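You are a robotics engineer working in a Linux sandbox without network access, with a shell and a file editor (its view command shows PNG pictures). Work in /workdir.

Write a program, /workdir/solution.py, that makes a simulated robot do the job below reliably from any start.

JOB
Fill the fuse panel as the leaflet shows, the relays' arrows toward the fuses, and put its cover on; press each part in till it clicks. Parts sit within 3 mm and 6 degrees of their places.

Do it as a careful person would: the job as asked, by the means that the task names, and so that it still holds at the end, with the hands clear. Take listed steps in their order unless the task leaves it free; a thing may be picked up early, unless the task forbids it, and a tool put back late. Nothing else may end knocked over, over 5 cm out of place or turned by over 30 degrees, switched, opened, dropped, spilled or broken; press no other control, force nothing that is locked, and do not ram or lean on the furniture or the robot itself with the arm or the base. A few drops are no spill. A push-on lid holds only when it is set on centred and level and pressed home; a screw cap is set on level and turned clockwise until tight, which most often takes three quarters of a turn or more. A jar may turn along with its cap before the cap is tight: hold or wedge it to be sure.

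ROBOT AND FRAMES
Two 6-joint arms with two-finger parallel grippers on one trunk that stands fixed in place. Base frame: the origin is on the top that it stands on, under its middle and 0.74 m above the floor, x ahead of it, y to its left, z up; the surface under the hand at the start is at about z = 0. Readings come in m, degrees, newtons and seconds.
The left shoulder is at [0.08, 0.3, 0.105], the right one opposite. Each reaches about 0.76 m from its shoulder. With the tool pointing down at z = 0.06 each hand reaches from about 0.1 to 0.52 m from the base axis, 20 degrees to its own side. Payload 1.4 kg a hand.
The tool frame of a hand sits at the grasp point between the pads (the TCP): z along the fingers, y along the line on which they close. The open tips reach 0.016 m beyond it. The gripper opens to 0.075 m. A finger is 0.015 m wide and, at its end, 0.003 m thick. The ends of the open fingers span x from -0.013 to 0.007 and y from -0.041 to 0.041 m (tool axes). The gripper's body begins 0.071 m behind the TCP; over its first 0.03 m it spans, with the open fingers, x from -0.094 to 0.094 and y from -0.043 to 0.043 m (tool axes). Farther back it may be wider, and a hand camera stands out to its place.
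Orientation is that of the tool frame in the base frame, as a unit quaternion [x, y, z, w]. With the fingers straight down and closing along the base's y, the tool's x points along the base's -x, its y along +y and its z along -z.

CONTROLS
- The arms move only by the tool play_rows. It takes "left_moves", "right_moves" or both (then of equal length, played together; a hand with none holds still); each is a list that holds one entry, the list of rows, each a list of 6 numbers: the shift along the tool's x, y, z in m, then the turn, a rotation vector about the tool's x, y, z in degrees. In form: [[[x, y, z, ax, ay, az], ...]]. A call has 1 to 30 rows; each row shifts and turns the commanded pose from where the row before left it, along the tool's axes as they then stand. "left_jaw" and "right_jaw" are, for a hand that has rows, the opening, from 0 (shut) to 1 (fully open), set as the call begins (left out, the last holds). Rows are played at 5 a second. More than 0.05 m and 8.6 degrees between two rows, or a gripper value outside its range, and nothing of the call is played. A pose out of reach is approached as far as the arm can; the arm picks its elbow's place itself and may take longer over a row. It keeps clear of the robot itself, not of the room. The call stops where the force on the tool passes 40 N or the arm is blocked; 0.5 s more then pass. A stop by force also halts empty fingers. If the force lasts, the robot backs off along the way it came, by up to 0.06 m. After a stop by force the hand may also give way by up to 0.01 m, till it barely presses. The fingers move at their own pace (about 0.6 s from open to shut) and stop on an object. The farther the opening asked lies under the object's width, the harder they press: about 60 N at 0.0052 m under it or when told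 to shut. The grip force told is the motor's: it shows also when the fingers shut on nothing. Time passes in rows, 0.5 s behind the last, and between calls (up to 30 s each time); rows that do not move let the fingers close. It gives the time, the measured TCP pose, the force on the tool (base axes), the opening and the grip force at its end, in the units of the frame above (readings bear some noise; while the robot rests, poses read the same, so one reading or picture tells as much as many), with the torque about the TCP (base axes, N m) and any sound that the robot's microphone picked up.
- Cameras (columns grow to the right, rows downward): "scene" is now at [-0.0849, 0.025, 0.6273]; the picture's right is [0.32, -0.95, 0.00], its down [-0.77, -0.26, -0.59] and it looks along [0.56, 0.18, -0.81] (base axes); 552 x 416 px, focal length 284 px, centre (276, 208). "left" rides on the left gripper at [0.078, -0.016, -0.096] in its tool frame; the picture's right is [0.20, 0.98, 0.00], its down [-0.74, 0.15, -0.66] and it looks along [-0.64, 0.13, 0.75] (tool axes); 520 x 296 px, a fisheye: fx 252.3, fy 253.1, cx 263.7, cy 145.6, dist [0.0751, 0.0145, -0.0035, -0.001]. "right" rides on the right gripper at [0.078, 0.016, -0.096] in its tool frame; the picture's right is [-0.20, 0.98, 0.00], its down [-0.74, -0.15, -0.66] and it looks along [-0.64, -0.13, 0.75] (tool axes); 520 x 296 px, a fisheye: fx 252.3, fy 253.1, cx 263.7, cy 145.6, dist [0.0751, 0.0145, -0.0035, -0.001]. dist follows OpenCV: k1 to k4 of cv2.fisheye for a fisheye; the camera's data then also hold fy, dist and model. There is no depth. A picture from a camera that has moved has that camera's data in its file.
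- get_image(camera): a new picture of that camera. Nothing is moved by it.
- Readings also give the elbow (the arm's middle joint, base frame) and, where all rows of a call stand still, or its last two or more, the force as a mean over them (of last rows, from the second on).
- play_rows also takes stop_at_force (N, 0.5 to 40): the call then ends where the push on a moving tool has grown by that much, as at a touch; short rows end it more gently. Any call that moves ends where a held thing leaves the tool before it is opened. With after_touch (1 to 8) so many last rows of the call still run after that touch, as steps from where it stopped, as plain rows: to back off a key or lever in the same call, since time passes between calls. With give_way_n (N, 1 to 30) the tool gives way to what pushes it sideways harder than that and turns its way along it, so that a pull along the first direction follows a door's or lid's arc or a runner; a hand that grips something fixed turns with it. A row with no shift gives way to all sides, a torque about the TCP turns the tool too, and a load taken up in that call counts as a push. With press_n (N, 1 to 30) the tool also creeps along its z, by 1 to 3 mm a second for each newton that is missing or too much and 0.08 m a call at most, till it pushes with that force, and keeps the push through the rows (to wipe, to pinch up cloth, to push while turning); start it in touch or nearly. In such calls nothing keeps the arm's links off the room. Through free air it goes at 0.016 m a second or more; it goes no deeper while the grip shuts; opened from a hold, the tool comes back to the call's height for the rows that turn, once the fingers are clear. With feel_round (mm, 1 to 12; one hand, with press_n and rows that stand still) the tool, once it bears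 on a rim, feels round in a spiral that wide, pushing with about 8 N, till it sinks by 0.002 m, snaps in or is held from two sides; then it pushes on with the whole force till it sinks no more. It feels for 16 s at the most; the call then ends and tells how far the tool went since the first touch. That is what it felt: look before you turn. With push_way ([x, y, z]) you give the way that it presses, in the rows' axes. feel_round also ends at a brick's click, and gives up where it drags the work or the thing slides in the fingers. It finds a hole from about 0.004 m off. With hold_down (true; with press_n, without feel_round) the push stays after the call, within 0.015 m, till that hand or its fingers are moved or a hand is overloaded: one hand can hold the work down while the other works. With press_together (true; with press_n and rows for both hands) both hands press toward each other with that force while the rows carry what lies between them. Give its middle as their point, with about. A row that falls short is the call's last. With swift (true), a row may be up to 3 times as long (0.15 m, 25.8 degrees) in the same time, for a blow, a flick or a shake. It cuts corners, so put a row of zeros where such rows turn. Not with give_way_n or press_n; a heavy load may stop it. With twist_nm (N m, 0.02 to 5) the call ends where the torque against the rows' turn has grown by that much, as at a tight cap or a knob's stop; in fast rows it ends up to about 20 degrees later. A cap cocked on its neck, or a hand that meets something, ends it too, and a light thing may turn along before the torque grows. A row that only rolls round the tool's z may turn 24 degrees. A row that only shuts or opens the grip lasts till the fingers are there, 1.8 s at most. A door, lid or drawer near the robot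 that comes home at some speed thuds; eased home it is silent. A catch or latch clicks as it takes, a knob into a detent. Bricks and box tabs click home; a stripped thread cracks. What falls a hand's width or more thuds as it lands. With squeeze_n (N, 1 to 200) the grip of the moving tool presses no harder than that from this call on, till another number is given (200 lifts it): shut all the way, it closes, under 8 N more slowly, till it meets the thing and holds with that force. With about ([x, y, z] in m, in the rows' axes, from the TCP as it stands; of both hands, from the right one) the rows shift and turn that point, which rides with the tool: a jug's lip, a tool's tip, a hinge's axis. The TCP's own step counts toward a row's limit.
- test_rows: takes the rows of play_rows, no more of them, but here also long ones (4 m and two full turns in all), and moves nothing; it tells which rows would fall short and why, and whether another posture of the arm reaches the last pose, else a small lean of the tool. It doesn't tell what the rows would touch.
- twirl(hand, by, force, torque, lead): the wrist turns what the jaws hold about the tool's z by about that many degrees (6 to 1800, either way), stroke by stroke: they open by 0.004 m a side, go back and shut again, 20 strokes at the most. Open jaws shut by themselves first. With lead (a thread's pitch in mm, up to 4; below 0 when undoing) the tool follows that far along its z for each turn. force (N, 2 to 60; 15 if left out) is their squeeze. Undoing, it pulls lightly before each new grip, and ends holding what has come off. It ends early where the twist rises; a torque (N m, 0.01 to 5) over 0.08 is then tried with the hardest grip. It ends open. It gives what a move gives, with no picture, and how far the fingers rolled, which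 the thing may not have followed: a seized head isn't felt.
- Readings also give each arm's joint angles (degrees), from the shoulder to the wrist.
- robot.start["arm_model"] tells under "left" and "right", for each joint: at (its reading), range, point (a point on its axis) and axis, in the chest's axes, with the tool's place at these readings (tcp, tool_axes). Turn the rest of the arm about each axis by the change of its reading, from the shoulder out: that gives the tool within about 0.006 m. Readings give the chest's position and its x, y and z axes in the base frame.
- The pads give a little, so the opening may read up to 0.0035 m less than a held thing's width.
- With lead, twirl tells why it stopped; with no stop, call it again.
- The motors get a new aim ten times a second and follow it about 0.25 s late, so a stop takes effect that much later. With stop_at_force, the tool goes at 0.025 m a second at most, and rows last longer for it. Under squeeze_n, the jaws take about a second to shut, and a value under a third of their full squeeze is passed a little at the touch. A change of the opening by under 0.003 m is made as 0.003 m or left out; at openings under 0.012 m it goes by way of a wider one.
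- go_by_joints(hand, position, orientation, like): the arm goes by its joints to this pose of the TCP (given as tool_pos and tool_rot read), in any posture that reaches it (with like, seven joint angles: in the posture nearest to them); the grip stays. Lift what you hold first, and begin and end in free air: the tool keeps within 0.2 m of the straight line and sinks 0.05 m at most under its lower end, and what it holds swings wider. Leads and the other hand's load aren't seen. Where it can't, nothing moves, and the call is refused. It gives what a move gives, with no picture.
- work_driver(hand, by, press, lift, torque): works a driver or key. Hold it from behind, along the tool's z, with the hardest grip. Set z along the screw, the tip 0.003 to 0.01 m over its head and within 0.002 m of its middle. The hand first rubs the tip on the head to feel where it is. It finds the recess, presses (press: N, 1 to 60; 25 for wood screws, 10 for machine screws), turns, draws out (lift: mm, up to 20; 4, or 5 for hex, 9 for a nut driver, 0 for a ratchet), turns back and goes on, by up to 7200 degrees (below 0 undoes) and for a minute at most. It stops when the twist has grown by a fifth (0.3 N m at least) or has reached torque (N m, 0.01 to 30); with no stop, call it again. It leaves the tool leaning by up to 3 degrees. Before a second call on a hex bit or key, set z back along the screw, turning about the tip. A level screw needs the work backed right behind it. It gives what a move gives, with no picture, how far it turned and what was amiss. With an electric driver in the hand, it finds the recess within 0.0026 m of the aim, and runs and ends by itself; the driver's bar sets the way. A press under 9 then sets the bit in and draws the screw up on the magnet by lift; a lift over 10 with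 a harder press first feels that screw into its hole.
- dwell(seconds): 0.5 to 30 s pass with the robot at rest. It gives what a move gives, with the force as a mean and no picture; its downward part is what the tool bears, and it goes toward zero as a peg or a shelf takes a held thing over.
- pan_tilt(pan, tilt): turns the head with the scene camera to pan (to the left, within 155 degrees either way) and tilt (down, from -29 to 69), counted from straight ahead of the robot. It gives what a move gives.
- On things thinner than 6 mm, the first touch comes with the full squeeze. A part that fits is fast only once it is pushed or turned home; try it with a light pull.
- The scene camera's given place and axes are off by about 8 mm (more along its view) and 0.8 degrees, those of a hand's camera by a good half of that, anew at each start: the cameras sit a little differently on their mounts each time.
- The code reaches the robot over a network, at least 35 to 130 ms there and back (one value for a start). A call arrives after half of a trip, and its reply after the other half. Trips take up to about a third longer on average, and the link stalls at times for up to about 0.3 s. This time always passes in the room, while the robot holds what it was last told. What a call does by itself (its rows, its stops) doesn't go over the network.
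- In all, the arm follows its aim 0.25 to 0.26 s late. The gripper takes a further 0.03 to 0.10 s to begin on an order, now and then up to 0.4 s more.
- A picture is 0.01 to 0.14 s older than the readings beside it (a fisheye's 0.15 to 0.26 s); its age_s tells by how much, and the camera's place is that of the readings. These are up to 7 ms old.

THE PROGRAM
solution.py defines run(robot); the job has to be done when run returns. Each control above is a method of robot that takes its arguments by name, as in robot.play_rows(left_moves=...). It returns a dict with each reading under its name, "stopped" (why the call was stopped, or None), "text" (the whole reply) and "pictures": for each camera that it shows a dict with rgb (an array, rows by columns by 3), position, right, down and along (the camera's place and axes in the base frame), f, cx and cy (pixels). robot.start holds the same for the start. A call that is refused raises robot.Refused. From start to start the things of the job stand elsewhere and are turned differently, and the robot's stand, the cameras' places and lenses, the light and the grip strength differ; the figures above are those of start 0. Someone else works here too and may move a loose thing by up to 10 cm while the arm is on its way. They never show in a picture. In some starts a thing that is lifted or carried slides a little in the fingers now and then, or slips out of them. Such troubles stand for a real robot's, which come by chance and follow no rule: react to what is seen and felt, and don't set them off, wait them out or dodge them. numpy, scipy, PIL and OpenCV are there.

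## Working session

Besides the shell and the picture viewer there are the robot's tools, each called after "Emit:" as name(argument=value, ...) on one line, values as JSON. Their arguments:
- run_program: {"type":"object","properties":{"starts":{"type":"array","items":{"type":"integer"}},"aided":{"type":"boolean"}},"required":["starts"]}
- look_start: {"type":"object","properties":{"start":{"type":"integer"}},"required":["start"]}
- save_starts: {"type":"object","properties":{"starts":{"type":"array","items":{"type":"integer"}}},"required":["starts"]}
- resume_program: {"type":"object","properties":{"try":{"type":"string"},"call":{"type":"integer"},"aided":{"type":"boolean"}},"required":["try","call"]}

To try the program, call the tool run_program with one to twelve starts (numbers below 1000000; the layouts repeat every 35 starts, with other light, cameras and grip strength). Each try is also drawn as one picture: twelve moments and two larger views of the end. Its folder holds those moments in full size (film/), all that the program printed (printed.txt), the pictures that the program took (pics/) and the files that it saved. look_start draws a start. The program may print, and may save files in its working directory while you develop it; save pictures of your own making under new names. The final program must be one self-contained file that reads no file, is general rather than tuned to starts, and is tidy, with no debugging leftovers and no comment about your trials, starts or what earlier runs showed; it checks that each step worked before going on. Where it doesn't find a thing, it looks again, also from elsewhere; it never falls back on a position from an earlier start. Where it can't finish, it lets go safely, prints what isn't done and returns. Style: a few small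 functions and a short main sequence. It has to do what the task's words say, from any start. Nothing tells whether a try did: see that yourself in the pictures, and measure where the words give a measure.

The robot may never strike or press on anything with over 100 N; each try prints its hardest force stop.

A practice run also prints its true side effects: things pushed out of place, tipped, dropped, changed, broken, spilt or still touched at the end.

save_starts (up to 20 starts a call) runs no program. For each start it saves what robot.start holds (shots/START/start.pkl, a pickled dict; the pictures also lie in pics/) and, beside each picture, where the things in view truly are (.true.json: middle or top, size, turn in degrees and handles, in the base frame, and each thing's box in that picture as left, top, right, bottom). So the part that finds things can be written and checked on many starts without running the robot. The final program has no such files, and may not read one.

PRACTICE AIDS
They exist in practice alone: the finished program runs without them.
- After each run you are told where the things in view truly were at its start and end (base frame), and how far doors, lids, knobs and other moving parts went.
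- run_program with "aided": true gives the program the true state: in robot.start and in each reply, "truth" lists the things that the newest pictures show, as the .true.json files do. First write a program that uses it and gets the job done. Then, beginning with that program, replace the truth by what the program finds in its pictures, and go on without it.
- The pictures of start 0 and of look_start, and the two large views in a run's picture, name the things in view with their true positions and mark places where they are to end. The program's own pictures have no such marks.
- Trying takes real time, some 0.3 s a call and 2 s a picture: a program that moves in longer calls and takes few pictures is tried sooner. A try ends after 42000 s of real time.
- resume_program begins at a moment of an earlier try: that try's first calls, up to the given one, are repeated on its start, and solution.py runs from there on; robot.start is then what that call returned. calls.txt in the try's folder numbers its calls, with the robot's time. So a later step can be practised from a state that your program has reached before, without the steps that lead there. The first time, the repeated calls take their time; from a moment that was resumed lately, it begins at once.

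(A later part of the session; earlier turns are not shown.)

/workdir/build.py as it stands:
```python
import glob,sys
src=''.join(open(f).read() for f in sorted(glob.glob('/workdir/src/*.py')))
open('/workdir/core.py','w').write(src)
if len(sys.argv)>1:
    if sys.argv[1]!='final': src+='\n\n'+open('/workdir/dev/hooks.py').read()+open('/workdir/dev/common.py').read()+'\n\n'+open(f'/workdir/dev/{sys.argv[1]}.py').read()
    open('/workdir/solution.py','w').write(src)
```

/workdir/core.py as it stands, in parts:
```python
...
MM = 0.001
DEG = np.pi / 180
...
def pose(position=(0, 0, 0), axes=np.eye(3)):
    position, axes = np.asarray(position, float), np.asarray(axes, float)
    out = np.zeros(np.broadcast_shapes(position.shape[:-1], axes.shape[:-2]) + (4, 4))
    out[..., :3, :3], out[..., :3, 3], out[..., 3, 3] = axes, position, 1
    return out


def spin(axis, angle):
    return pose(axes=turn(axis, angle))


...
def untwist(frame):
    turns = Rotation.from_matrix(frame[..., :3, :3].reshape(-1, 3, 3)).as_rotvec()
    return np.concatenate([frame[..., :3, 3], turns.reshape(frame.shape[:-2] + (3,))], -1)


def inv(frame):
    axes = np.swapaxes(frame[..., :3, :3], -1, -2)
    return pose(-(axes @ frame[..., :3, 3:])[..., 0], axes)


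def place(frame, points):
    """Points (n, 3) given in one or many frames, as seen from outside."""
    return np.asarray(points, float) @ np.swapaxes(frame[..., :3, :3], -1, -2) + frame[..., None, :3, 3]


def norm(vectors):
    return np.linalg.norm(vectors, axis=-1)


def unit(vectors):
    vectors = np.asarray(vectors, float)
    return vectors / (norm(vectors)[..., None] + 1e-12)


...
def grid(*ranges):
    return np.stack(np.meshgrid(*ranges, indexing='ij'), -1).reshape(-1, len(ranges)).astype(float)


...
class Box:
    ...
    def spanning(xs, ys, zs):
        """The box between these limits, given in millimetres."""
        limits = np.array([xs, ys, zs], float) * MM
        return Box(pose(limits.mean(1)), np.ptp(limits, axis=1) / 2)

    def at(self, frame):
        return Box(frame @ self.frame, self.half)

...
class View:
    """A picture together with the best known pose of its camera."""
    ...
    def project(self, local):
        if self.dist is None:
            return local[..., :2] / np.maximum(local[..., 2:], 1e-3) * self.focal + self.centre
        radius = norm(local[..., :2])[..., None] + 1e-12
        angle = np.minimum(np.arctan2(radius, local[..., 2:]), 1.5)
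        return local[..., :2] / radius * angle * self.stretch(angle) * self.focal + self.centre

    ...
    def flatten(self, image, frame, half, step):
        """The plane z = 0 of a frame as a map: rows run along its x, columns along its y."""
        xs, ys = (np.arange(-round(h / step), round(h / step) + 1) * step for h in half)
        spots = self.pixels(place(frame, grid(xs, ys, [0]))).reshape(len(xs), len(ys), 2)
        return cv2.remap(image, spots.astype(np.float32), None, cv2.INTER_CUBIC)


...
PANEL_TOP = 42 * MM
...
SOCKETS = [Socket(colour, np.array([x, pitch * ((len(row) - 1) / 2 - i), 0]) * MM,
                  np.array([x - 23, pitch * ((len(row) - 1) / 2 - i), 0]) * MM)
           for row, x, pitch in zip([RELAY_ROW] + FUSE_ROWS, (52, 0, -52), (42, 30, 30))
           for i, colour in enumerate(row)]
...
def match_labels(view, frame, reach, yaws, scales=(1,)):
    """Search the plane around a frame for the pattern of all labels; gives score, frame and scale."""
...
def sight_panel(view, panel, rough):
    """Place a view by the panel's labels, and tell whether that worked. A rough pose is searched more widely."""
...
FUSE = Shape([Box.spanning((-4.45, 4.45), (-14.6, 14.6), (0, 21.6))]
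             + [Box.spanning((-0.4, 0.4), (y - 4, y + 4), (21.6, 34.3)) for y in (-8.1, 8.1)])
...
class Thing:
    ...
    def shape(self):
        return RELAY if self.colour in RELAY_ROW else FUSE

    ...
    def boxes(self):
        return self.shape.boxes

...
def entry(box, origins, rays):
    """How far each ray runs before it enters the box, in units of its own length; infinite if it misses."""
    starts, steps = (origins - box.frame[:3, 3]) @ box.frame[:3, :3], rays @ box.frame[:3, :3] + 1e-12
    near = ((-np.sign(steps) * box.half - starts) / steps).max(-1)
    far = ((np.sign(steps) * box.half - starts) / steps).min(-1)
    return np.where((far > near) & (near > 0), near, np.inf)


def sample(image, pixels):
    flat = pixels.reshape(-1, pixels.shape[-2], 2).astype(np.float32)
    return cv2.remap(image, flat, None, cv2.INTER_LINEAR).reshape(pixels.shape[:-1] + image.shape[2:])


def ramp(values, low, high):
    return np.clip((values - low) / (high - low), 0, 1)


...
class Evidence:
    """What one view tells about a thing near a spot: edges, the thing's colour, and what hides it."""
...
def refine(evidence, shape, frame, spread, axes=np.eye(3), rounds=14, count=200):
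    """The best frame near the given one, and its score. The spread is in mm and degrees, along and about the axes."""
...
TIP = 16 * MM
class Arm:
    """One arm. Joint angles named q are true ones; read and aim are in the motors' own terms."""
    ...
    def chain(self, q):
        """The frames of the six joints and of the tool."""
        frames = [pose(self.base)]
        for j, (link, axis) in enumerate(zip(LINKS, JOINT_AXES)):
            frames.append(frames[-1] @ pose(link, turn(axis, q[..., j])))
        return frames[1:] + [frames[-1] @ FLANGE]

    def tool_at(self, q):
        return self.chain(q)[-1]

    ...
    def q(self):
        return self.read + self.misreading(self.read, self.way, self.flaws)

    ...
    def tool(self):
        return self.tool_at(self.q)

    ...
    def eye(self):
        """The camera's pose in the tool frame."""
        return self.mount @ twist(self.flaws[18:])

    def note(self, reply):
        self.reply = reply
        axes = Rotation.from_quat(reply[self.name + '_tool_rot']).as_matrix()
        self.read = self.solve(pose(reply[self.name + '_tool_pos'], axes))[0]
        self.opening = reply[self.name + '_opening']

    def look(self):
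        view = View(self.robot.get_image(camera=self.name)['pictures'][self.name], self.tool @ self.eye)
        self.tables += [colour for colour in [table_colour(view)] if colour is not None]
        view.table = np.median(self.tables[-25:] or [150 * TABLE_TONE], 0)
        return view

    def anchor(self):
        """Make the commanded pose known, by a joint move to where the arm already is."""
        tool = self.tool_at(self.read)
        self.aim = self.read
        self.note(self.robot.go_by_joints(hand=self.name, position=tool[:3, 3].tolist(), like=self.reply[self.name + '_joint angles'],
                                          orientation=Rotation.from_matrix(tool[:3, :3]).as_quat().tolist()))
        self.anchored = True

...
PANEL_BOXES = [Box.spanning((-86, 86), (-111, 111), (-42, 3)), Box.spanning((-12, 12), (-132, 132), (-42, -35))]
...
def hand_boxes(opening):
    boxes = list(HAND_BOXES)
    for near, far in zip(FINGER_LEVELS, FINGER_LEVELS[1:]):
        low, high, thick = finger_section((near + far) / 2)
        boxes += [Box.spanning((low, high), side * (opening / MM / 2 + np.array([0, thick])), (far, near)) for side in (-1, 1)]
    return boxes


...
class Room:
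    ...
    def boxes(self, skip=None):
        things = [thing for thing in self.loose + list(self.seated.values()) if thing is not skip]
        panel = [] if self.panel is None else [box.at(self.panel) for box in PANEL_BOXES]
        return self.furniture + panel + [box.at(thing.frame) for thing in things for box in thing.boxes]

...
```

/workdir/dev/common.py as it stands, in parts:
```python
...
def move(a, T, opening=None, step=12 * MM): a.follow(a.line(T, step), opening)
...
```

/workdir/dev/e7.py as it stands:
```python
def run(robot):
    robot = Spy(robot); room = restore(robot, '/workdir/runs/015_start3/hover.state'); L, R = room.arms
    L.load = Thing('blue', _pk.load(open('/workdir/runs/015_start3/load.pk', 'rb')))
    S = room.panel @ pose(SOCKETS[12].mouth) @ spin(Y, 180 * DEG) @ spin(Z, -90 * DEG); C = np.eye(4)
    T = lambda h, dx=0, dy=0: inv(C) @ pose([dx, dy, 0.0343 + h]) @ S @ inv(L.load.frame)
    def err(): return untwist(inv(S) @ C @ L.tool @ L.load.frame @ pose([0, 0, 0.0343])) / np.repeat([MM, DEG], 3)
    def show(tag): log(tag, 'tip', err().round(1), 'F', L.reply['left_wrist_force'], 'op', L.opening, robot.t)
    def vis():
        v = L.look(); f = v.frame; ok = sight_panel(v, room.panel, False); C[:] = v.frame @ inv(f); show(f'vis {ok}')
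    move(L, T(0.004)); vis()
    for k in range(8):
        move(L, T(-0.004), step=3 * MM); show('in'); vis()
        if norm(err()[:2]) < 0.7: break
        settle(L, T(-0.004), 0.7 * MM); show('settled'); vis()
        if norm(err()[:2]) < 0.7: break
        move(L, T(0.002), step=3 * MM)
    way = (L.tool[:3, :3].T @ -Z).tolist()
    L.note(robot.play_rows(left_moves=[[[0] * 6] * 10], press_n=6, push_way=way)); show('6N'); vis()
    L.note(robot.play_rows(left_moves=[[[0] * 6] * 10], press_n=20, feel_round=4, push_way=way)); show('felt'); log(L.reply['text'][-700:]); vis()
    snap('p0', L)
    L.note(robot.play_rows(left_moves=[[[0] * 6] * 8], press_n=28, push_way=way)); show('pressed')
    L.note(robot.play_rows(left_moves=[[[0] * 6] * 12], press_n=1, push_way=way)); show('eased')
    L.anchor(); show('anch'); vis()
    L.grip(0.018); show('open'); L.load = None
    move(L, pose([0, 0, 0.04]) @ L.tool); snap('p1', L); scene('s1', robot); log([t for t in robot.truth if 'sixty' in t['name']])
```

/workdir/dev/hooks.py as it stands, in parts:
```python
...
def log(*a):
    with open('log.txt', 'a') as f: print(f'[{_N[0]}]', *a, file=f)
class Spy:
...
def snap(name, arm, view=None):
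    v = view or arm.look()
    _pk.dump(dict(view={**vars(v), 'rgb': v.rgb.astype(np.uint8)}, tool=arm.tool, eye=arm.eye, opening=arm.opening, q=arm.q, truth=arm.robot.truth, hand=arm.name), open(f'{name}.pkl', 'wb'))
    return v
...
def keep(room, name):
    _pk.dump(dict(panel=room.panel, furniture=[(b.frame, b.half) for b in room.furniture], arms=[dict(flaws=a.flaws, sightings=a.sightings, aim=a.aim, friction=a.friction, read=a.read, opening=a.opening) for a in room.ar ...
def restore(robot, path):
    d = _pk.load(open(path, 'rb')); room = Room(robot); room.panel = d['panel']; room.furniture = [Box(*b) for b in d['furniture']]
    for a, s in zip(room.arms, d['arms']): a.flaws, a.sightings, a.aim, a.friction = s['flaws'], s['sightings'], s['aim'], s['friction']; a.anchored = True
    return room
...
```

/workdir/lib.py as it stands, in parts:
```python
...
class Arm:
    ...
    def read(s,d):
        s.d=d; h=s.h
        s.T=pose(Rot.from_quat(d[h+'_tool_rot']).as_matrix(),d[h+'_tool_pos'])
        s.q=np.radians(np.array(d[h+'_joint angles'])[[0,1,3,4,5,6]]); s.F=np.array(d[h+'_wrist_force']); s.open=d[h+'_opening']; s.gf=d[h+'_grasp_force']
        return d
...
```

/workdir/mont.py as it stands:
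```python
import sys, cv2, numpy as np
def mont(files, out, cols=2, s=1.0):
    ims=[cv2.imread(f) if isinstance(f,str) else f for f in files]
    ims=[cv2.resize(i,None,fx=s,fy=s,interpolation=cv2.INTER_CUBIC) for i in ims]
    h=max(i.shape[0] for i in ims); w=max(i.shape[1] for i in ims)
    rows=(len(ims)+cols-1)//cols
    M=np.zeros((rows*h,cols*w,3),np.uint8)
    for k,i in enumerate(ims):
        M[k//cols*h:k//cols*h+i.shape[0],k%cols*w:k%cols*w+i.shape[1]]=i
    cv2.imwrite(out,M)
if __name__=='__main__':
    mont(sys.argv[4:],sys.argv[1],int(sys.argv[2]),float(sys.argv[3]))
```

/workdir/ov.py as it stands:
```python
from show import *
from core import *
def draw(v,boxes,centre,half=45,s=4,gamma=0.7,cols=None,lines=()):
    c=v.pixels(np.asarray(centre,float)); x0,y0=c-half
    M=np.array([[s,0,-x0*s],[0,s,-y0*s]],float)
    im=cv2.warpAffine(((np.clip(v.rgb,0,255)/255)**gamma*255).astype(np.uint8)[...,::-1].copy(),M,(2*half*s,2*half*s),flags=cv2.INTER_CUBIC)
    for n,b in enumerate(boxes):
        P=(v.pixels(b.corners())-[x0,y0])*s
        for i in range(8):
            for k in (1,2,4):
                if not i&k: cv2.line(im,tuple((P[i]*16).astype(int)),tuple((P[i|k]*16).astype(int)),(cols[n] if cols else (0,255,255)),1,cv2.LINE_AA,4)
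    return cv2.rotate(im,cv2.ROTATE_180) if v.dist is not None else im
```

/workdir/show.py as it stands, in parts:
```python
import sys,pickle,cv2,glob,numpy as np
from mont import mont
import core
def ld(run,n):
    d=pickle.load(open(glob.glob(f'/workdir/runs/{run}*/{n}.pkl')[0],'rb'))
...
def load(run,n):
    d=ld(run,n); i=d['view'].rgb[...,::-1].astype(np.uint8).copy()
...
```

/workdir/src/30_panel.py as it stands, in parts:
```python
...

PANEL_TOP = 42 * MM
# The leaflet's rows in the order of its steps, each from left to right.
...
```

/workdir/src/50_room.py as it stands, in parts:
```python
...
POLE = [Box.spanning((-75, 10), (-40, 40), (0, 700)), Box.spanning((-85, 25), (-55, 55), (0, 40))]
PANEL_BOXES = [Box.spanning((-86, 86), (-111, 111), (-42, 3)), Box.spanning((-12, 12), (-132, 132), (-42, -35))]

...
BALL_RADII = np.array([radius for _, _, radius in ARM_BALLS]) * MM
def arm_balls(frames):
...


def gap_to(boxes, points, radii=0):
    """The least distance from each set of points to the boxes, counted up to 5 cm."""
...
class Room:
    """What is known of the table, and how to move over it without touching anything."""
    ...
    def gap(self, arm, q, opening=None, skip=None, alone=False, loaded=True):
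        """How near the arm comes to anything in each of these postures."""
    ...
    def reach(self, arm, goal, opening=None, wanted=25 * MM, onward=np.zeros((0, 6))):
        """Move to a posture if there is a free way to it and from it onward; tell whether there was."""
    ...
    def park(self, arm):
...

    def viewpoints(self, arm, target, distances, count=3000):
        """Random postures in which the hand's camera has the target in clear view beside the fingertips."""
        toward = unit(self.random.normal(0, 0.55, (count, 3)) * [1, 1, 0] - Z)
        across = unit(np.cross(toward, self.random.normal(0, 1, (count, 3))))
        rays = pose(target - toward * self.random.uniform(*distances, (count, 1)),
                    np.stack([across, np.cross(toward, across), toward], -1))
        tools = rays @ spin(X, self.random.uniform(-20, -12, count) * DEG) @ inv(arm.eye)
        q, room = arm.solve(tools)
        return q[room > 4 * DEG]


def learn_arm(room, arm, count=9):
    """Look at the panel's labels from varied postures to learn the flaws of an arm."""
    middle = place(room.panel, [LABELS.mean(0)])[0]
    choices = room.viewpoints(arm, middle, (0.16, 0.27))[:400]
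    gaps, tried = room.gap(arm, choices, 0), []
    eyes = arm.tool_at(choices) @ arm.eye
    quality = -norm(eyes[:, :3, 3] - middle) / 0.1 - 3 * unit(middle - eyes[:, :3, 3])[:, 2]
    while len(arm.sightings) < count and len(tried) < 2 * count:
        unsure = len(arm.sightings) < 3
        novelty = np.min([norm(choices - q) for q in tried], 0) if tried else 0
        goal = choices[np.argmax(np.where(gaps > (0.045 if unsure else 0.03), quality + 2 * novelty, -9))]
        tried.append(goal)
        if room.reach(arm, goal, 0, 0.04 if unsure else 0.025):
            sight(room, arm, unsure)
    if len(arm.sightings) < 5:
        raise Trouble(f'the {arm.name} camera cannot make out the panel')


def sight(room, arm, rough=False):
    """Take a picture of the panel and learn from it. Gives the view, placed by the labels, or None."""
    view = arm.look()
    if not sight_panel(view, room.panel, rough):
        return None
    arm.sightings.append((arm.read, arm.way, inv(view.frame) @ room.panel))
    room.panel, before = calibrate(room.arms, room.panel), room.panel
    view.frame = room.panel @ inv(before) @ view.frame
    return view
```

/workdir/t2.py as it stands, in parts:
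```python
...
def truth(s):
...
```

View /workdir/v/a.png

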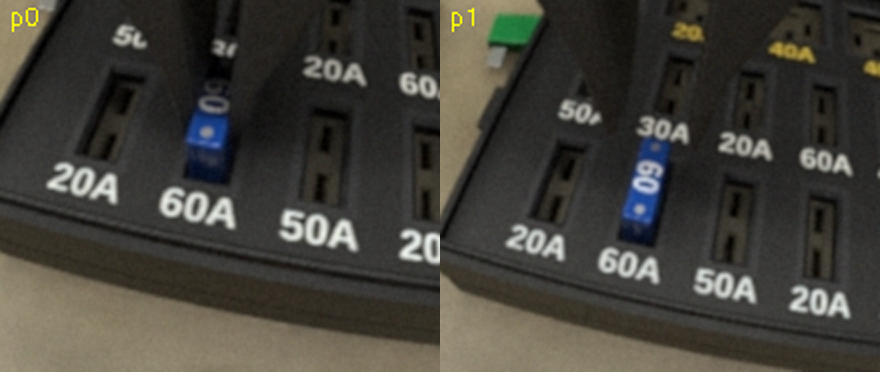

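```bash
cd /workdir && cat > t8.py <<'E'
from ov import *
np.set_printoptions(precision=1,suppress=True,linewidth=170); U=np.repeat([MM,DEG],3)
H=pickle.load(open('runs/015_start3/load.pk','rb')); ims=[]
P=pickle.load(open('runs/015_start3/hover.state','rb'))['panel']
S=P@pose(SOCKETS[12].mouth)@spin(Y,180*DEG)@spin(Z,-90*DEG)
def ev(d,spot,others=()): return Evidence(d['view'],spot,'blue',[b.at(o['tool']) for o in (d,*others) for b in hand_boxes(o['opening'])]+[PANEL_BOXES[0].at(P@pose([0,0,-0.003]))])
d=ld('019','p1'); sight_panel(d['view'],P,False); F0=S@pose([0,0,0.0187-0.0343])
for sp in ((2,2,0,0,0,0),(2,2,2,0,0,0)):
    F,s=refine([ev(d,F0[:3,3])],FUSE,F0,sp); print('seated',untwist(inv(F0)@F)/U,s)
ims.append(draw(d['view'],[FUSE.boxes[0].at(F0)],F[:3,3],50,3,0.5))
T0=spin(Z, 90 * DEG) @ pose([0, 0, 0.009 - TIP])
for r,n in (('015','h1l'),('015','h2l'),('019','p0')):
    d=ld(r,n); F0=d['tool']@H
    for sp in ((2,1,2,1.5,3,1.5),(3,0.5,3,0.5,2,0.5)):
        F,s=refine([ev(d,F0[:3,3])],FUSE,F0,sp,d['tool'][:3,:3]); print(n,untwist(inv(F0)@F)/U,s,'tool frame',untwist(inv(d['tool'])@F@T0)/U)
    ims.append(draw(d['view'],[FUSE.boxes[0].at(F)],place(F,[[0,0,0.01]])[0],50,3,0.5))
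print(untwist(H@T0)/U, untwist(inv(d['eye'])@Arm(type('R',(),dict(start=pickle.load(open('shots/3/start.pkl','rb')))),'left').mount)/U)
mont(ims,'v/a.png',4,1)
E
rm -f v/a.png; python3 t8.py
```

```text
seated [-0.2  0.5 -0.   0.   0.   0. ] 12.32995896284149
seated [-0.2  0.6 -0.2  0.   0.   0. ] 12.335419995464973
h1l [-0.1  2.4 -1.8 -2.   0.3  0.7] 15.23153626859457 tool frame [ 1.1 -0.5 -4.9 -1.  -0.1  2.3]
h1l [ 0.1  3.5 -2.9 -0.4  0.1  0.1] 15.367214797722255 tool frame [ 2.4 -0.6 -5.9 -1.1 -1.7  1.8]
h2l [ 0.1  3.  -0.2 -0.6  0.3  0. ] 13.003835340839798 tool frame [ 1.8 -0.6 -3.2 -0.9 -1.5  1.7]
h2l [ 0.2  3.  -0.2 -0.6  0.3  0. ] 13.26072223647673 tool frame [ 1.8 -0.6 -3.2 -1.  -1.6  1.7]
p0 [ 0.3  2.1 -1.5 -0.5 -0.3  0.5] 7.866696513958858 tool frame [ 1.  -0.9 -4.6 -1.5 -1.6  2.1]
p0 [ 0.5  3.1 -5.9  0.1  0.1 -0.1] 10.100327740852896 tool frame [ 2.2 -1.1 -8.9 -1.2 -2.2  1.6]
[-1.2 -0.6 -3.1 -1.2 -2.1  1.7] [-0.5  2.8 -2.9  0.1 -0.5 -0.6]
```

View /workdir/v/a.png

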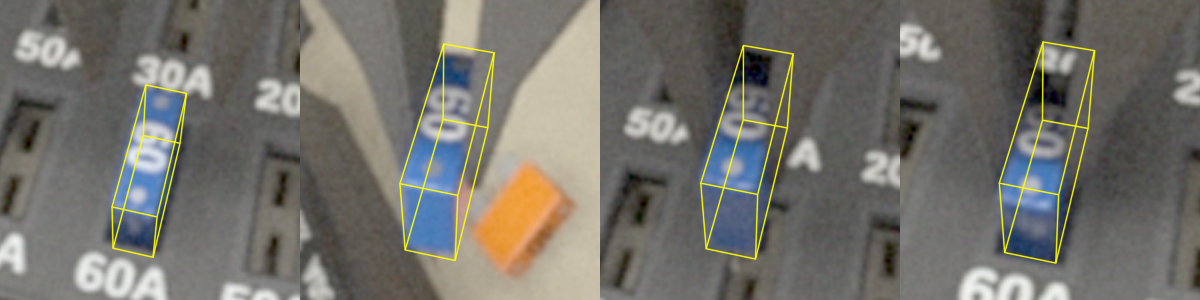

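```bash
cd /workdir && cat > dev/e7.py <<'E'
def run(robot):
    robot = Spy(robot); room = restore(robot, '/workdir/runs/015_start3/hover.state'); L, R = room.arms
    L.load = Thing('blue', _pk.load(open('/workdir/runs/015_start3/load.pk', 'rb')) @ pose([0, 0.0026, 0]))
    S = room.panel @ pose(SOCKETS[12].mouth) @ spin(Y, 180 * DEG) @ spin(Z, -90 * DEG); C = np.eye(4)
    T = lambda h, dx=0, dy=0: inv(C) @ pose([dx, dy, 0.0343 + h]) @ S @ inv(L.load.frame)
    def err(): return untwist(inv(S) @ C @ L.tool @ L.load.frame @ pose([0, 0, 0.0343])) / np.repeat([MM, DEG], 3)
    def vis():
        v = L.look(); f = v.frame; ok = sight_panel(v, room.panel, False); C[:] = v.frame @ inv(f); return err()[:3].round(1)
    rng = np.random.default_rng(1)
    move(L, T(0.004)); vis()
    for k in range(26):
        dx, dy = rng.uniform(-2, 2, 2) * MM
        move(L, T(0.003, dx, dy)); move(L, T(-0.004, dx, dy), step=3 * MM); a = vis()
        way = (L.tool[:3, :3].T @ -Z).tolist()
        L.note(robot.play_rows(left_moves=[[[0] * 6] * 8], press_n=3, push_way=way)); b = vis(); c = ''; t = robot.t
        if b[2] < 8.5:
            L.note(robot.play_rows(left_moves=[[[0] * 6] * 5], press_n=5, feel_round=(3, 6)[k % 2], push_way=way)); c = (vis(), (3, 6)[k % 2], round(robot.t - t), 'snap' in L.reply['text'])
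        log('TRY', a, b, c)
        L.anchor(); move(L, pose([0, 0, 0.004 + err()[2] * MM]) @ L.tool, step=4 * MM)
    snap('p1', L)
E
python3 build.py e7
```

```text
(no output)
```

Emit:
resume_program(try="015_start3", call=101)

```text
start 3: the program ran to its end; ended at 586 s after 209 calls; force stops 0; side effects: fp fuse8 is still touched; picture: runs/020_start3/film.png
truly, at the start (base frame, m): fifty amp fuse middle [0.477, 0.153, 0.005], turned 30.0 degrees; thirty amp fuse middle [0.545, 0.377, 0.005], turned -72.0 degrees; twenty amp fuse middle [0.427, 0.284, 0.005], turned -90.0 degrees; sixty amp fuse middle [0.47, 0.373, 0.005], turned 84.0 degrees; forty amp fuse middle [0.234, 0.184, 0.005], turned -134.0 degrees; thirty amp fuse middle [0.367, 0.133, 0.005], turned -170.0 degrees; sixty amp fuse middle [0.184, -0.088, 0.005], turned -21.0 degrees; fifty amp fuse middle [0.391, 0.455, 0.005], turned 164.0 degrees; twenty amp fuse middle [0.455, 0.21, 0.005], turned 88.0 degrees; forty amp fuse middle [0.202, 0.021, 0.005], turned -86.0 degrees; thirty amp fuse middle [0.115, 0.018, 0.005], turned -164.0 degrees; grey relay middle [0.159, -0.207, 0.014], turned -145.0 degrees; white relay middle [0.117, -0.045, 0.014], turned 45.0 degrees; grey relay middle [0.395, -0.384, 0.014], turned -80.0 degrees; grey relay middle [0.439, -0.142, 0.014], turned 155.0 degrees; white relay middle [0.299, -0.462, 0.014], turned -13.0 degrees
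truly, at the end (base frame, m): fifty amp fuse middle [0.477, 0.153, 0.005], turned 30.0 degrees; thirty amp fuse middle [0.545, 0.377, 0.005], turned -72.0 degrees; twenty amp fuse middle [0.427, 0.284, 0.005], turned -90.0 degrees; sixty amp fuse middle [0.47, 0.373, 0.005], turned 84.0 degrees; forty amp fuse middle [0.234, 0.184, 0.005], turned -134.0 degrees; thirty amp fuse middle [0.367, 0.133, 0.005], turned -170.0 degrees; twenty amp fuse middle [0.183, 0.41, 0.005], turned 25.0 degrees; sixty amp fuse middle [0.279, 0.047, 0.059], turned 90.0 degrees; fifty amp fuse middle [0.391, 0.455, 0.005], turned 164.0 degrees; twenty amp fuse middle [0.455, 0.21, 0.005], turned 88.0 degrees; forty amp fuse middle [0.202, 0.021, 0.005], turned -86.0 degrees; thirty amp fuse middle [0.115, 0.018, 0.005], turned -164.0 degrees; grey relay middle [0.159, -0.207, 0.014], turned -145.0 degrees; white relay middle [0.117, -0.045, 0.014], turned 45.0 degrees; grey relay middle [0.395, -0.384, 0.014], turned -80.0 degrees; grey relay middle [0.439, -0.142, 0.014], turned 155.0 degrees
```

```bash
cd /workdir && cat runs/020_start3/log.txt | grep  'TRY' | cut -c1-200; grep TEXT runs/020_start3/log.txt | cut -c1-130 | head -20
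```

```text
[7] TRY [-0.2 -2.2  4.1] [-0.4 -0.9  9.9] 
[14] TRY [-1.6  0.6  3.1] [-0.4  0.5  9.8] 
[21] TRY [0.  2.1 4.5] [-0.4  0.6  9.5] 
[28] TRY [-0.4 -0.7  4.3] [-0.3 -0.5  9.3] 
[37] TRY [2.  0.8 4. ] [ 3.3 -0.1  5.8] (array([3.6, 0.3, 5.8]), 3, 17, False)
[46] TRY [-1.7 -2.6  4.9] [-1.4 -2.9  5.9] (array([-0.4,  0.6, 11.9]), 6, 14, False)
[53] TRY [-0.7  2.2  4.5] [-0.4  0.6  9.4] 
[60] TRY [-0.5  1.2  5.5] [-0.3  0.6  9.6] 
[67] TRY [-0.4  2.2  4.3] [-0.3  0.6  9.7] 
[76] TRY [0.7 2.6 5. ] [1.5 1.9 5.9] (array([-0.4,  0.6, 11.9]), 6, 11, False)
[85] TRY [1.2 0.6 4.1] [ 1.7 -0.1  5.8] (array([1.8, 0.1, 5.8]), 3, 17, False)
[94] TRY [-2.9 -0.9  2.6] [-2.4 -0.9  5.8] (array([-0.4,  0.4, 11.9]), 6, 8, False)
[101] TRY [-1.4  0.4  4.9] [-0.3  0.5 12. ] 
[108] TRY [0.5 1.  4.3] [-0.4  0.7  9.5] 
[115] TRY [-1.9  1.5  4. ] [-0.4  0.7  9.7] 
[124] TRY [ 1.6 -0.6  5.1] [ 2.  -1.1  5.9] (array([-0.4, -0.9, 11.9]), 6, 10, False)
[131] TRY [-2.4 -0.6  4.5] [-0.4 -0.6 10.4] 
[140] TRY [-2.2 -1.6  2. ] [-2.8 -1.3  5.8] (array([-0.4,  0.3, 11.8]), 6, 12, False)
[149] TRY [1.5 2.6 4.1] [1.4 2.6 5.8] (array([1.9, 2.5, 5.8]), 3, 18, False)
[158] TRY [2.3 0.6 4.8] [ 2.5 -0.1  5.9] (array([-0.3, -0.9, 12.1]), 6, 17, False)
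[167] TRY [-3.2 -1.5  4.3] [-2.9 -1.7  5.9] (array([-2.4, -1.2,  6. ]), 3, 17, False)
[174] TRY [-0.7 -0.3  5.7] [-0.3 -0.5 10.2] 
[181] TRY [-0.8 -1.1  4.7] [-0.4 -0.9 10.1] 
[190] TRY [-1.6  1.6  5.9] [-0.3  0.7  8.1] (array([-0.3,  0.1, 13.6]), 6, 17, False)
[199] TRY [-4.5  1.7  5.9] [-4.5  1.7  5.9] (array([-4.2,  1.7,  5.9]), 3, 17, False)
[206] TRY [-0.6 -0.3  5. ] [-0.4 -0.4  9.6] 
[36] TEXT play_rows  the left tool went since the first touch: [-0.0.0.0]
[45] TEXT play_rows stopped in row 5 (left hand): it sank and bears again, or is held from two sides; the commanded pose is now th
[75] TEXT play_rows stopped in row 5 (left hand): it sank and bears again, or is held from two sides; the commanded pose is now th
[84] TEXT play_rows  the left tool went since the first touch: [-0.0.0.0]
[93] TEXT play_rows stopped in row 5 (left hand): it sank and bears again, or is held from two sides; the commanded pose is now th
[123] TEXT play_rows stopped in row 5 (left hand): it sank and bears again, or is held from two sides; the commanded pose is now t
[139] TEXT play_rows stopped in row 5 (left hand): it sank and bears again, or is held from two sides; the commanded pose is now t
[148] TEXT play_rows  the left tool went since the first touch: [-0.-0.0.0001]
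[157] TEXT play_rows  the left tool went since the first touch: [0.0.-0.0062]
[166] TEXT play_rows  the left tool went since the first touch: [-0.0.0.0]
[189] TEXT play_rows  the left tool went since the first touch: [0.0.-0.0055]
[198] TEXT play_rows  the left tool went since the first touch: [-0.-0.-0.0001]
```

```bash
cd /workdir && cat > t9.py <<'E'
from t2 import *
from mont import mont
np.set_printoptions(precision=3,suppress=True,linewidth=170)
ims=[]; LL=[]
for s in range(35):
    st=pickle.load(open(f'shots/{s}/start.pkl','rb')); v=View(st['pictures']['scene'])
    sc,F,_=match_labels(v, pose([0.33,0,PANEL_TOP]), np.array([0.16,0.32]), np.arange(-12,13,2)*DEG)
    T=truth(s); l=[t for t in T if 'leaflet' in t['name']]; c=[t for t in T if 'cover' in t['name']]
    if l: LL.append([*(np.array(l[0]['centre'])-F[:3,3]*[1,1,0]),l[0]['yaw'],*l[0]['size'],l[0].get('tilt',0),*F[:2,3]])
    if s in (0,1,2,5,6,8,9,10): ims.append(v.flatten(v.rgb,pose([*F[:2,3]+[0.06,0],0.015]),(0.3,0.48),0.002)[::-1,::-1,::-1].clip(0,255).astype(np.uint8).copy())
print(len(LL),np.percentile(LL,[0,10,50,90,100],axis=0)); print(l,c)
mont(ims,'v/a.png',3,0.9)
E
rm -f v/a.png; python3 t9.py
```

```text
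Traceback (most recent call last):
  File "/workdir/t9.py", line 11, in <module>
    print(len(LL),np.percentile(LL,[0,10,50,90,100],axis=0)); print(l,c)
                  ~~~~~~~~~~~~~^^^^^^^^^^^^^^^^^^^^^^^^^^^^
IndexError: index -1 is out of bounds for axis 0 with size 0
```

View /workdir/v/a.png

```text
The path /workdir/v/a.png does not exist. Please provide a valid path.
```

```bash
cd /workdir && sed -i 's/^print(len(LL).*$/print(len(LL))/' t9.py; rm -f v/a.png; python3 t9.py
```

```text
0
```

View /workdir/v/a.png

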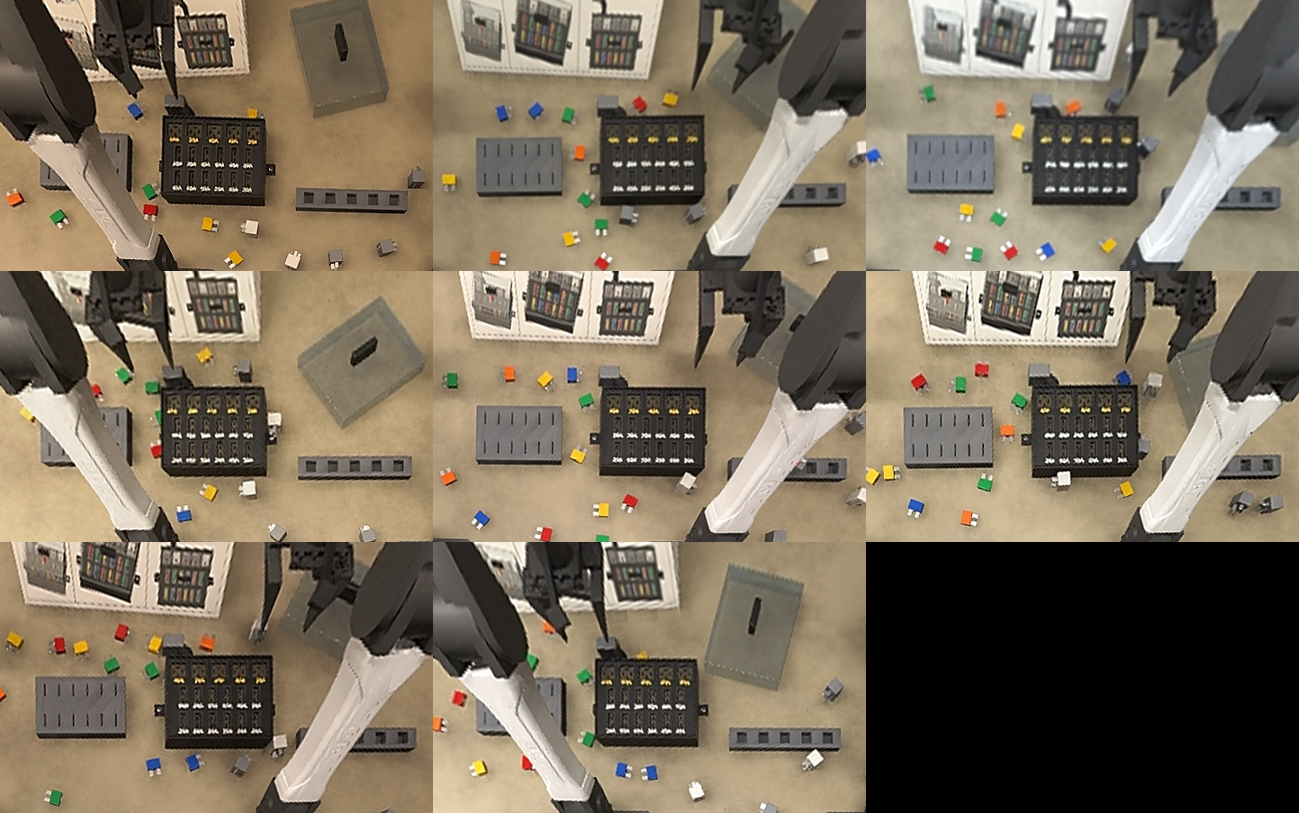

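```bash
cd /workdir && python3 - <<'E'
p='src/30_panel.py'; s=open(p).read()
s=s.replace("PANEL_TOP = 42 * MM","PANEL_TOP = 40 * MM"); open(p,'w').write(s)
p='src/50_room.py'; s=open(p).read()
s=s.replace("PANEL_BOXES = [Box.spanning((-86, 86), (-111, 111), (-42, 3)), Box.spanning((-12, 12), (-132, 132), (-42, -35))]",
"PANEL_BOXES = [Box.spanning((-86, 86), (-111, 111), (-40, 3)), Box.spanning((-12, 12), (-132, 132), (-40, -33))]\nBASE_BOXES = [Box.spanning((-50, 50), (-50, 50), (0, 160)), Box.spanning((-45, 45), (-105, 105), (0, 8))]")
s=s.replace('''        return q[room > 4 * DEG]
''','''        return q[room > 4 * DEG]

    def sharpness(self, arm, q, spots, opening):
        """For each posture and spot, the pixels per millimetre of table that the hand's camera gives; 0 if it is hidden."""
        lens = View(self.robot.start['pictures'][arm.name], arm.eye)
        rays = lens.rays(grid(range(0, lens.rgb.shape[0], 4), range(0, lens.rgb.shape[1], 4))[:, ::-1])
        free = np.all([np.isinf(entry(box, arm.eye[:3, 3], rays)) for box in hand_boxes(opening)], 0)
        free = cv2.erode(free.reshape(lens.rgb.shape[0] // 4, -1).astype(np.float32), np.ones((7, 7)), borderValue=0)
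        eyes = arm.tool_at(q) @ arm.eye
        rays = spots - eyes[:, None, :3, 3]
        seen = sample(free, lens.project(rays @ eyes[:, :3, :3]) / 4) > 0.5
        for box in [POLE[0], PANEL_BOXES[0].at(self.panel)] + [BASE_BOXES[0].at(pose(one.base)) for one in self.arms]:
            seen &= entry(box, eyes[:, None, :3, 3], rays) > 1
        return seen * -unit(rays)[..., 2] * lens.focal[0] * MM / norm(rays)

    def look(self, arm):
        """A picture of the hand's camera, with boxes around the parts of the robot that may show in it."""
        view = arm.look()
        view.screens = list(POLE)
        for one in self.arms:
            view.screens += [box.at(one.tool) for box in hand_boxes(one.opening)] + [box.at(pose(one.base)) for box in BASE_BOXES]
            view.screens += [Box(pose(ball), np.full(3, 0.8 * radius)) for ball, radius in zip(arm_balls(one.chain(one.q)), BALL_RADII)]
        return view


def sweep(room, arm, spots):
    """Views of a hand's camera that together show as many of these spots as it can see."""
    choices = room.viewpoints(arm, spots[room.random.integers(len(spots), size=6000)], (0.2, 0.32), 6000)[:700]
    choices = choices[room.gap(arm, choices, 0) > 0.035]
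    worth, best, views = ramp(room.sharpness(arm, choices, spots, 0), 0.45, 0.95), np.zeros(len(spots)), []
    while len(choices):
        gains = np.maximum(worth - best, 0).sum(1)
        if gains.max() < 0.012 * len(spots):
            break
        pick = np.argmax(gains / (1 + 0.1 * norm(choices - arm.q)))
        if room.reach(arm, choices[pick], 0, 0.03):
            views.append(room.look(arm))
            best = np.maximum(best, worth[pick])
        worth[pick] = 0
    return views
''')
open(p,'w').write(s)
p='dev/hooks.py'; s=open(p).read()
s=s.replace("friction=a.friction, read=a.read, opening=a.opening)","friction=a.friction, read=a.read, opening=a.opening, tables=a.tables)")
s=s.replace("s['friction']; a.anchored = True","s['friction']; a.anchored = True; a.tables = s.get('tables', [])")
s+='''def pack(v): return {**vars(v), 'rgb': v.rgb.astype(np.uint8), 'screens': [(b.frame, b.half) for b in getattr(v, 'screens', [])]}
def unpack(d):
    v = View.__new__(View); vars(v).update(d); v.rgb = v.rgb.astype(np.float32); v.screens = [Box(*b) for b in d.get('screens', [])]; return v
'''
open(p,'w').write(s)
E
cat > dev/e1.py <<'E'
def run(robot):
    robot = Spy(robot); room = Room(robot); L, R = room.arms; truth = {}
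    def note():
        for t in robot.truth or []: truth[t['name'], tuple(t['centre'])] = t
    note()
    for a in room.arms: room.park(a)
    scenes = []
    for pan, tilt in ((-35, 58), (35, 58), (0, 48)):
        robot.pan_tilt(pan=pan, tilt=tilt); robot.dwell(seconds=0.5); v = View(robot.get_image(camera='scene')['pictures']['scene']); scenes.append(pack(v)); note()
    sc, P, _ = match_labels(v, pose([0.33, 0, PANEL_TOP]), np.array([0.16, 0.32]), np.arange(-12, 13, 2) * DEG)
    room.panel = P; log(sc, P[:3, 3])
    room.furniture += [Box.spanning((200, 400), (-100, 350), (-42, 260)).at(P), Box.spanning((120, 450), (-450, -100), (-42, 40)).at(P)]
    views = []
    for a in room.arms:
        learn_arm(room, a); log(a.name, len(a.sightings), a.flaws[:6] / DEG, a.eye[:3, 3] * 1000, room.panel[:3, 3] * 1000, robot.t)
        spots = grid(np.arange(-0.06, 0.68, 0.025), a.side * np.arange(-0.02, 0.76, 0.025), [0.01])
        spots = spots[gap_to(room.boxes()[:3] + room.boxes()[4:], spots[:, None]) > 0]
        new = sweep(room, a, spots); views += new; log('views', len(new), robot.t); note()
        room.park(a)
    keep(room, 'cal'); _pk.dump(dict(views=[pack(v) for v in views], scenes=scenes, rough=P, panel=room.panel, truth=list(truth.values())), open('survey.pk', 'wb'))
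E
python3 build.py e1
```

```text
(no output)
```

Emit:
run_program(starts=[6,12], aided=true)

```text
start 6: the program ran to its end; ended at 368 s after 211 calls; force stops 0; side effects: none; picture: runs/021_start6/film.png
truly, at the start (base frame, m): fifty amp fuse middle [0.177, -0.158, 0.005], turned 154.0 degrees; thirty amp fuse middle [0.403, -0.061, 0.005], turned -158.0 degrees; twenty amp fuse middle [0.288, -0.045, 0.005], turned -27.0 degrees; sixty amp fuse middle [0.467, -0.032, 0.005], turned -88.0 degrees; forty amp fuse middle [0.236, 0.253, 0.005], turned 27.0 degrees; thirty amp fuse middle [0.088, -0.098, 0.005], turned 173.0 degrees; twenty amp fuse middle [0.451, 0.03, 0.005], turned -135.0 degrees; sixty amp fuse middle [0.136, 0.177, 0.005], turned 139.0 degrees; fifty amp fuse middle [0.107, 0.033, 0.005], turned 77.0 degrees; twenty amp fuse middle [0.162, -0.095, 0.005], turned 88.0 degrees; forty amp fuse middle [0.468, 0.122, 0.005], turned 95.0 degrees; thirty amp fuse middle [0.452, 0.252, 0.005], turned 90.0 degrees; grey relay middle [0.095, -0.479, 0.014], turned 176.0 degrees; white relay middle [0.217, -0.285, 0.014], turned -120.0 degrees; grey relay middle [0.255, -0.506, 0.025], turned -119.0 degrees; grey relay middle [0.36, -0.653, 0.014], turned 48.0 degrees
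truly, at the end (base frame, m): fifty amp fuse middle [0.177, -0.158, 0.005], turned 154.0 degrees; thirty amp fuse middle [0.403, -0.061, 0.005], turned -158.0 degrees; twenty amp fuse middle [0.288, -0.045, 0.005], turned -27.0 degrees; sixty amp fuse middle [0.467, -0.032, 0.005], turned -88.0 degrees; forty amp fuse middle [0.236, 0.253, 0.005], turned 27.0 degrees; thirty amp fuse middle [0.088, -0.098, 0.005], turned 173.0 degrees; twenty amp fuse middle [0.451, 0.03, 0.005], turned -135.0 degrees; sixty amp fuse middle [0.136, 0.177, 0.005], turned 139.0 degrees; fifty amp fuse middle [0.107, 0.033, 0.005], turned 77.0 degrees; twenty amp fuse middle [0.162, -0.095, 0.005], turned 88.0 degrees; forty amp fuse middle [0.468, 0.122, 0.005], turned 95.0 degrees; thirty amp fuse middle [0.452, 0.252, 0.005], turned 90.0 degrees; grey relay middle [0.095, -0.479, 0.014], turned 176.0 degrees; white relay middle [0.217, -0.285, 0.014], turned -120.0 degrees; grey relay middle [0.36, -0.653, 0.014], turned 48.0 degrees; white relay middle [0.197, -0.664, 0.014], turned -24.0 degrees

start 12: the program ran to its end; ended at 318 s after 194 calls; force stops 0; side effects: none; picture: runs/021_start12/film.png
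truly, at the start (base frame, m): fifty amp fuse middle [0.477, 0.343, 0.005], turned -4.0 degrees; thirty amp fuse middle [0.39, 0.342, 0.005], turned 9.0 degrees; twenty amp fuse middle [0.177, 0.53, 0.005], turned 100.0 degrees; sixty amp fuse middle [0.45, 0.626, 0.005], turned -35.0 degrees; forty amp fuse middle [0.134, 0.621, 0.005], turned 127.0 degrees; thirty amp fuse middle [0.461, 0.152, 0.005], turned -158.0 degrees; twenty amp fuse middle [0.325, 0.367, 0.005], turned 41.0 degrees; sixty amp fuse middle [0.222, 0.119, 0.005], turned -179.0 degrees; fifty amp fuse middle [0.441, 0.335, 0.005], turned -88.0 degrees; twenty amp fuse middle [0.223, 0.315, 0.005], turned 45.0 degrees; forty amp fuse middle [0.475, 0.441, 0.005], turned -16.0 degrees; thirty amp fuse middle [0.42, 0.429, 0.005], turned -109.0 degrees; grey relay middle [0.177, 0.055, 0.014], turned -111.0 degrees; white relay middle [0.178, 0.188, 0.014], turned -9.0 degrees; grey relay middle [0.312, 0.063, 0.018], turned -117.0 degrees; grey relay middle [0.113, -0.119, 0.014], turned -103.0 degrees
truly, at the end (base frame, m): fifty amp fuse middle [0.477, 0.343, 0.005], turned -4.0 degrees; thirty amp fuse middle [0.39, 0.342, 0.005], turned 9.0 degrees; twenty amp fuse middle [0.177, 0.53, 0.005], turned 100.0 degrees; sixty amp fuse middle [0.45, 0.626, 0.005], turned -35.0 degrees; forty amp fuse middle [0.134, 0.621, 0.005], turned 127.0 degrees; thirty amp fuse middle [0.461, 0.152, 0.005], turned -158.0 degrees; twenty amp fuse middle [0.325, 0.367, 0.005], turned 41.0 degrees; sixty amp fuse middle [0.222, 0.119, 0.005], turned -179.0 degrees; fifty amp fuse middle [0.441, 0.335, 0.005], turned -88.0 degrees; twenty amp fuse middle [0.223, 0.315, 0.005], turned 45.0 degrees; forty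 amp fuse middle [0.475, 0.441, 0.005], turned -16.0 degrees; thirty amp fuse middle [0.42, 0.429, 0.005], turned -109.0 degrees; grey relay middle [0.177, 0.055, 0.014], turned -111.0 degrees; white relay middle [0.178, 0.188, 0.014], turned -9.0 degrees; grey relay middle [0.312, 0.063, 0.018], turned -117.0 degrees; grey relay middle [0.113, -0.119, 0.014], turned -103.0 degrees
```

```bash
cd /workdir; tail -n 20 runs/021*/log.txt runs/021*/printed.txt | cut -c1-200; du -sh runs; df -h . | tail -1
```

```text
==> runs/021_start12/log.txt <==
[15] 0.8763737 [0.32 0.2  0.04]
[50] left 9 [ 0.   -0.14 -0.43 -0.74  0.18  0.12] [ 74.9  -19.58 -90.93] [331.86 199.63  39.94] 85.6
[97] views 15 160.3
[132] TEXT test_rows  right hand would fall short: row 30 (row 30: the arm would meet the other arm; short by 0.004 m and 4.0 degrees; no clear posture reaches the last pos
[133] TEXT test_rows  right hand would fall short: row 30 (row 26: the arm would meet the other arm; short by 0.013 m and 9.0 degrees; no clear posture reaches the last pos
[134] TEXT test_rows  right hand would fall short: row 30 (row 28: the arm would meet the other arm; short by 0.002 m and 3.0 degrees; no clear posture reaches the last pos
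[141] right 9 [-1.24  0.22 -0.76  4.81  0.4   1.56] [ 86.22  17.71 -97.86] [330.71 195.5   39.81] 242.1
[192] views 17 313.4
[194] kept cal

==> runs/021_start6/log.txt <==
[15] 0.84004414 [ 0.32 -0.22  0.04]
[51] left 9 [-0.    0.11 -0.71  0.94  0.84  0.78] [ 73.78 -18.66 -92.9 ] [ 329.46 -200.64   39.96] 84.3
[106] views 18 168.2
[157] right 9 [ 1.52 -0.28 -0.81 -2.4  -1.25  2.07] [ 77.55  18.32 -98.66] [ 338.24 -197.06   39.78] 278.1
[209] views 17 361.1
[211] kept cal

==> runs/021_start12/printed.txt <==

==> runs/021_start6/printed.txt <==
356M	runs
/dev/vda        252G  2.1G   80G   3% /
```

```bash
cd /workdir && cat > sv.py <<'E'
from core import *
import pickle,glob,time
from mont import mont
np.set_printoptions(precision=1,suppress=True,linewidth=170)
def unpack(d):
    v = View.__new__(View); vars(v).update(d); v.rgb = v.rgb.astype(np.float32); v.screens = [Box(*b) for b in d.get('screens', [])]; return v
def survey(s):
    d=pickle.load(open(sorted(glob.glob(f'runs/*_start{s}/survey.pk'))[-1],'rb')); d['views']=[unpack(v) for v in d['views']]; d['scenes']=[unpack(v) for v in d['scenes']]; return d
def bgr(v): return v.rgb[...,::-1].clip(0,255).astype(np.uint8).copy()
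E
python3 - <<'E'
from sv import *
d=survey(6); mont([cv2.rotate(bgr(v),cv2.ROTATE_180) for v in d['views'][::3]],'v/a.png',4,0.62)
mont([bgr(v) for v in d['scenes']],'v/b.png',3,0.75)
E
```

```text
(no output)
```

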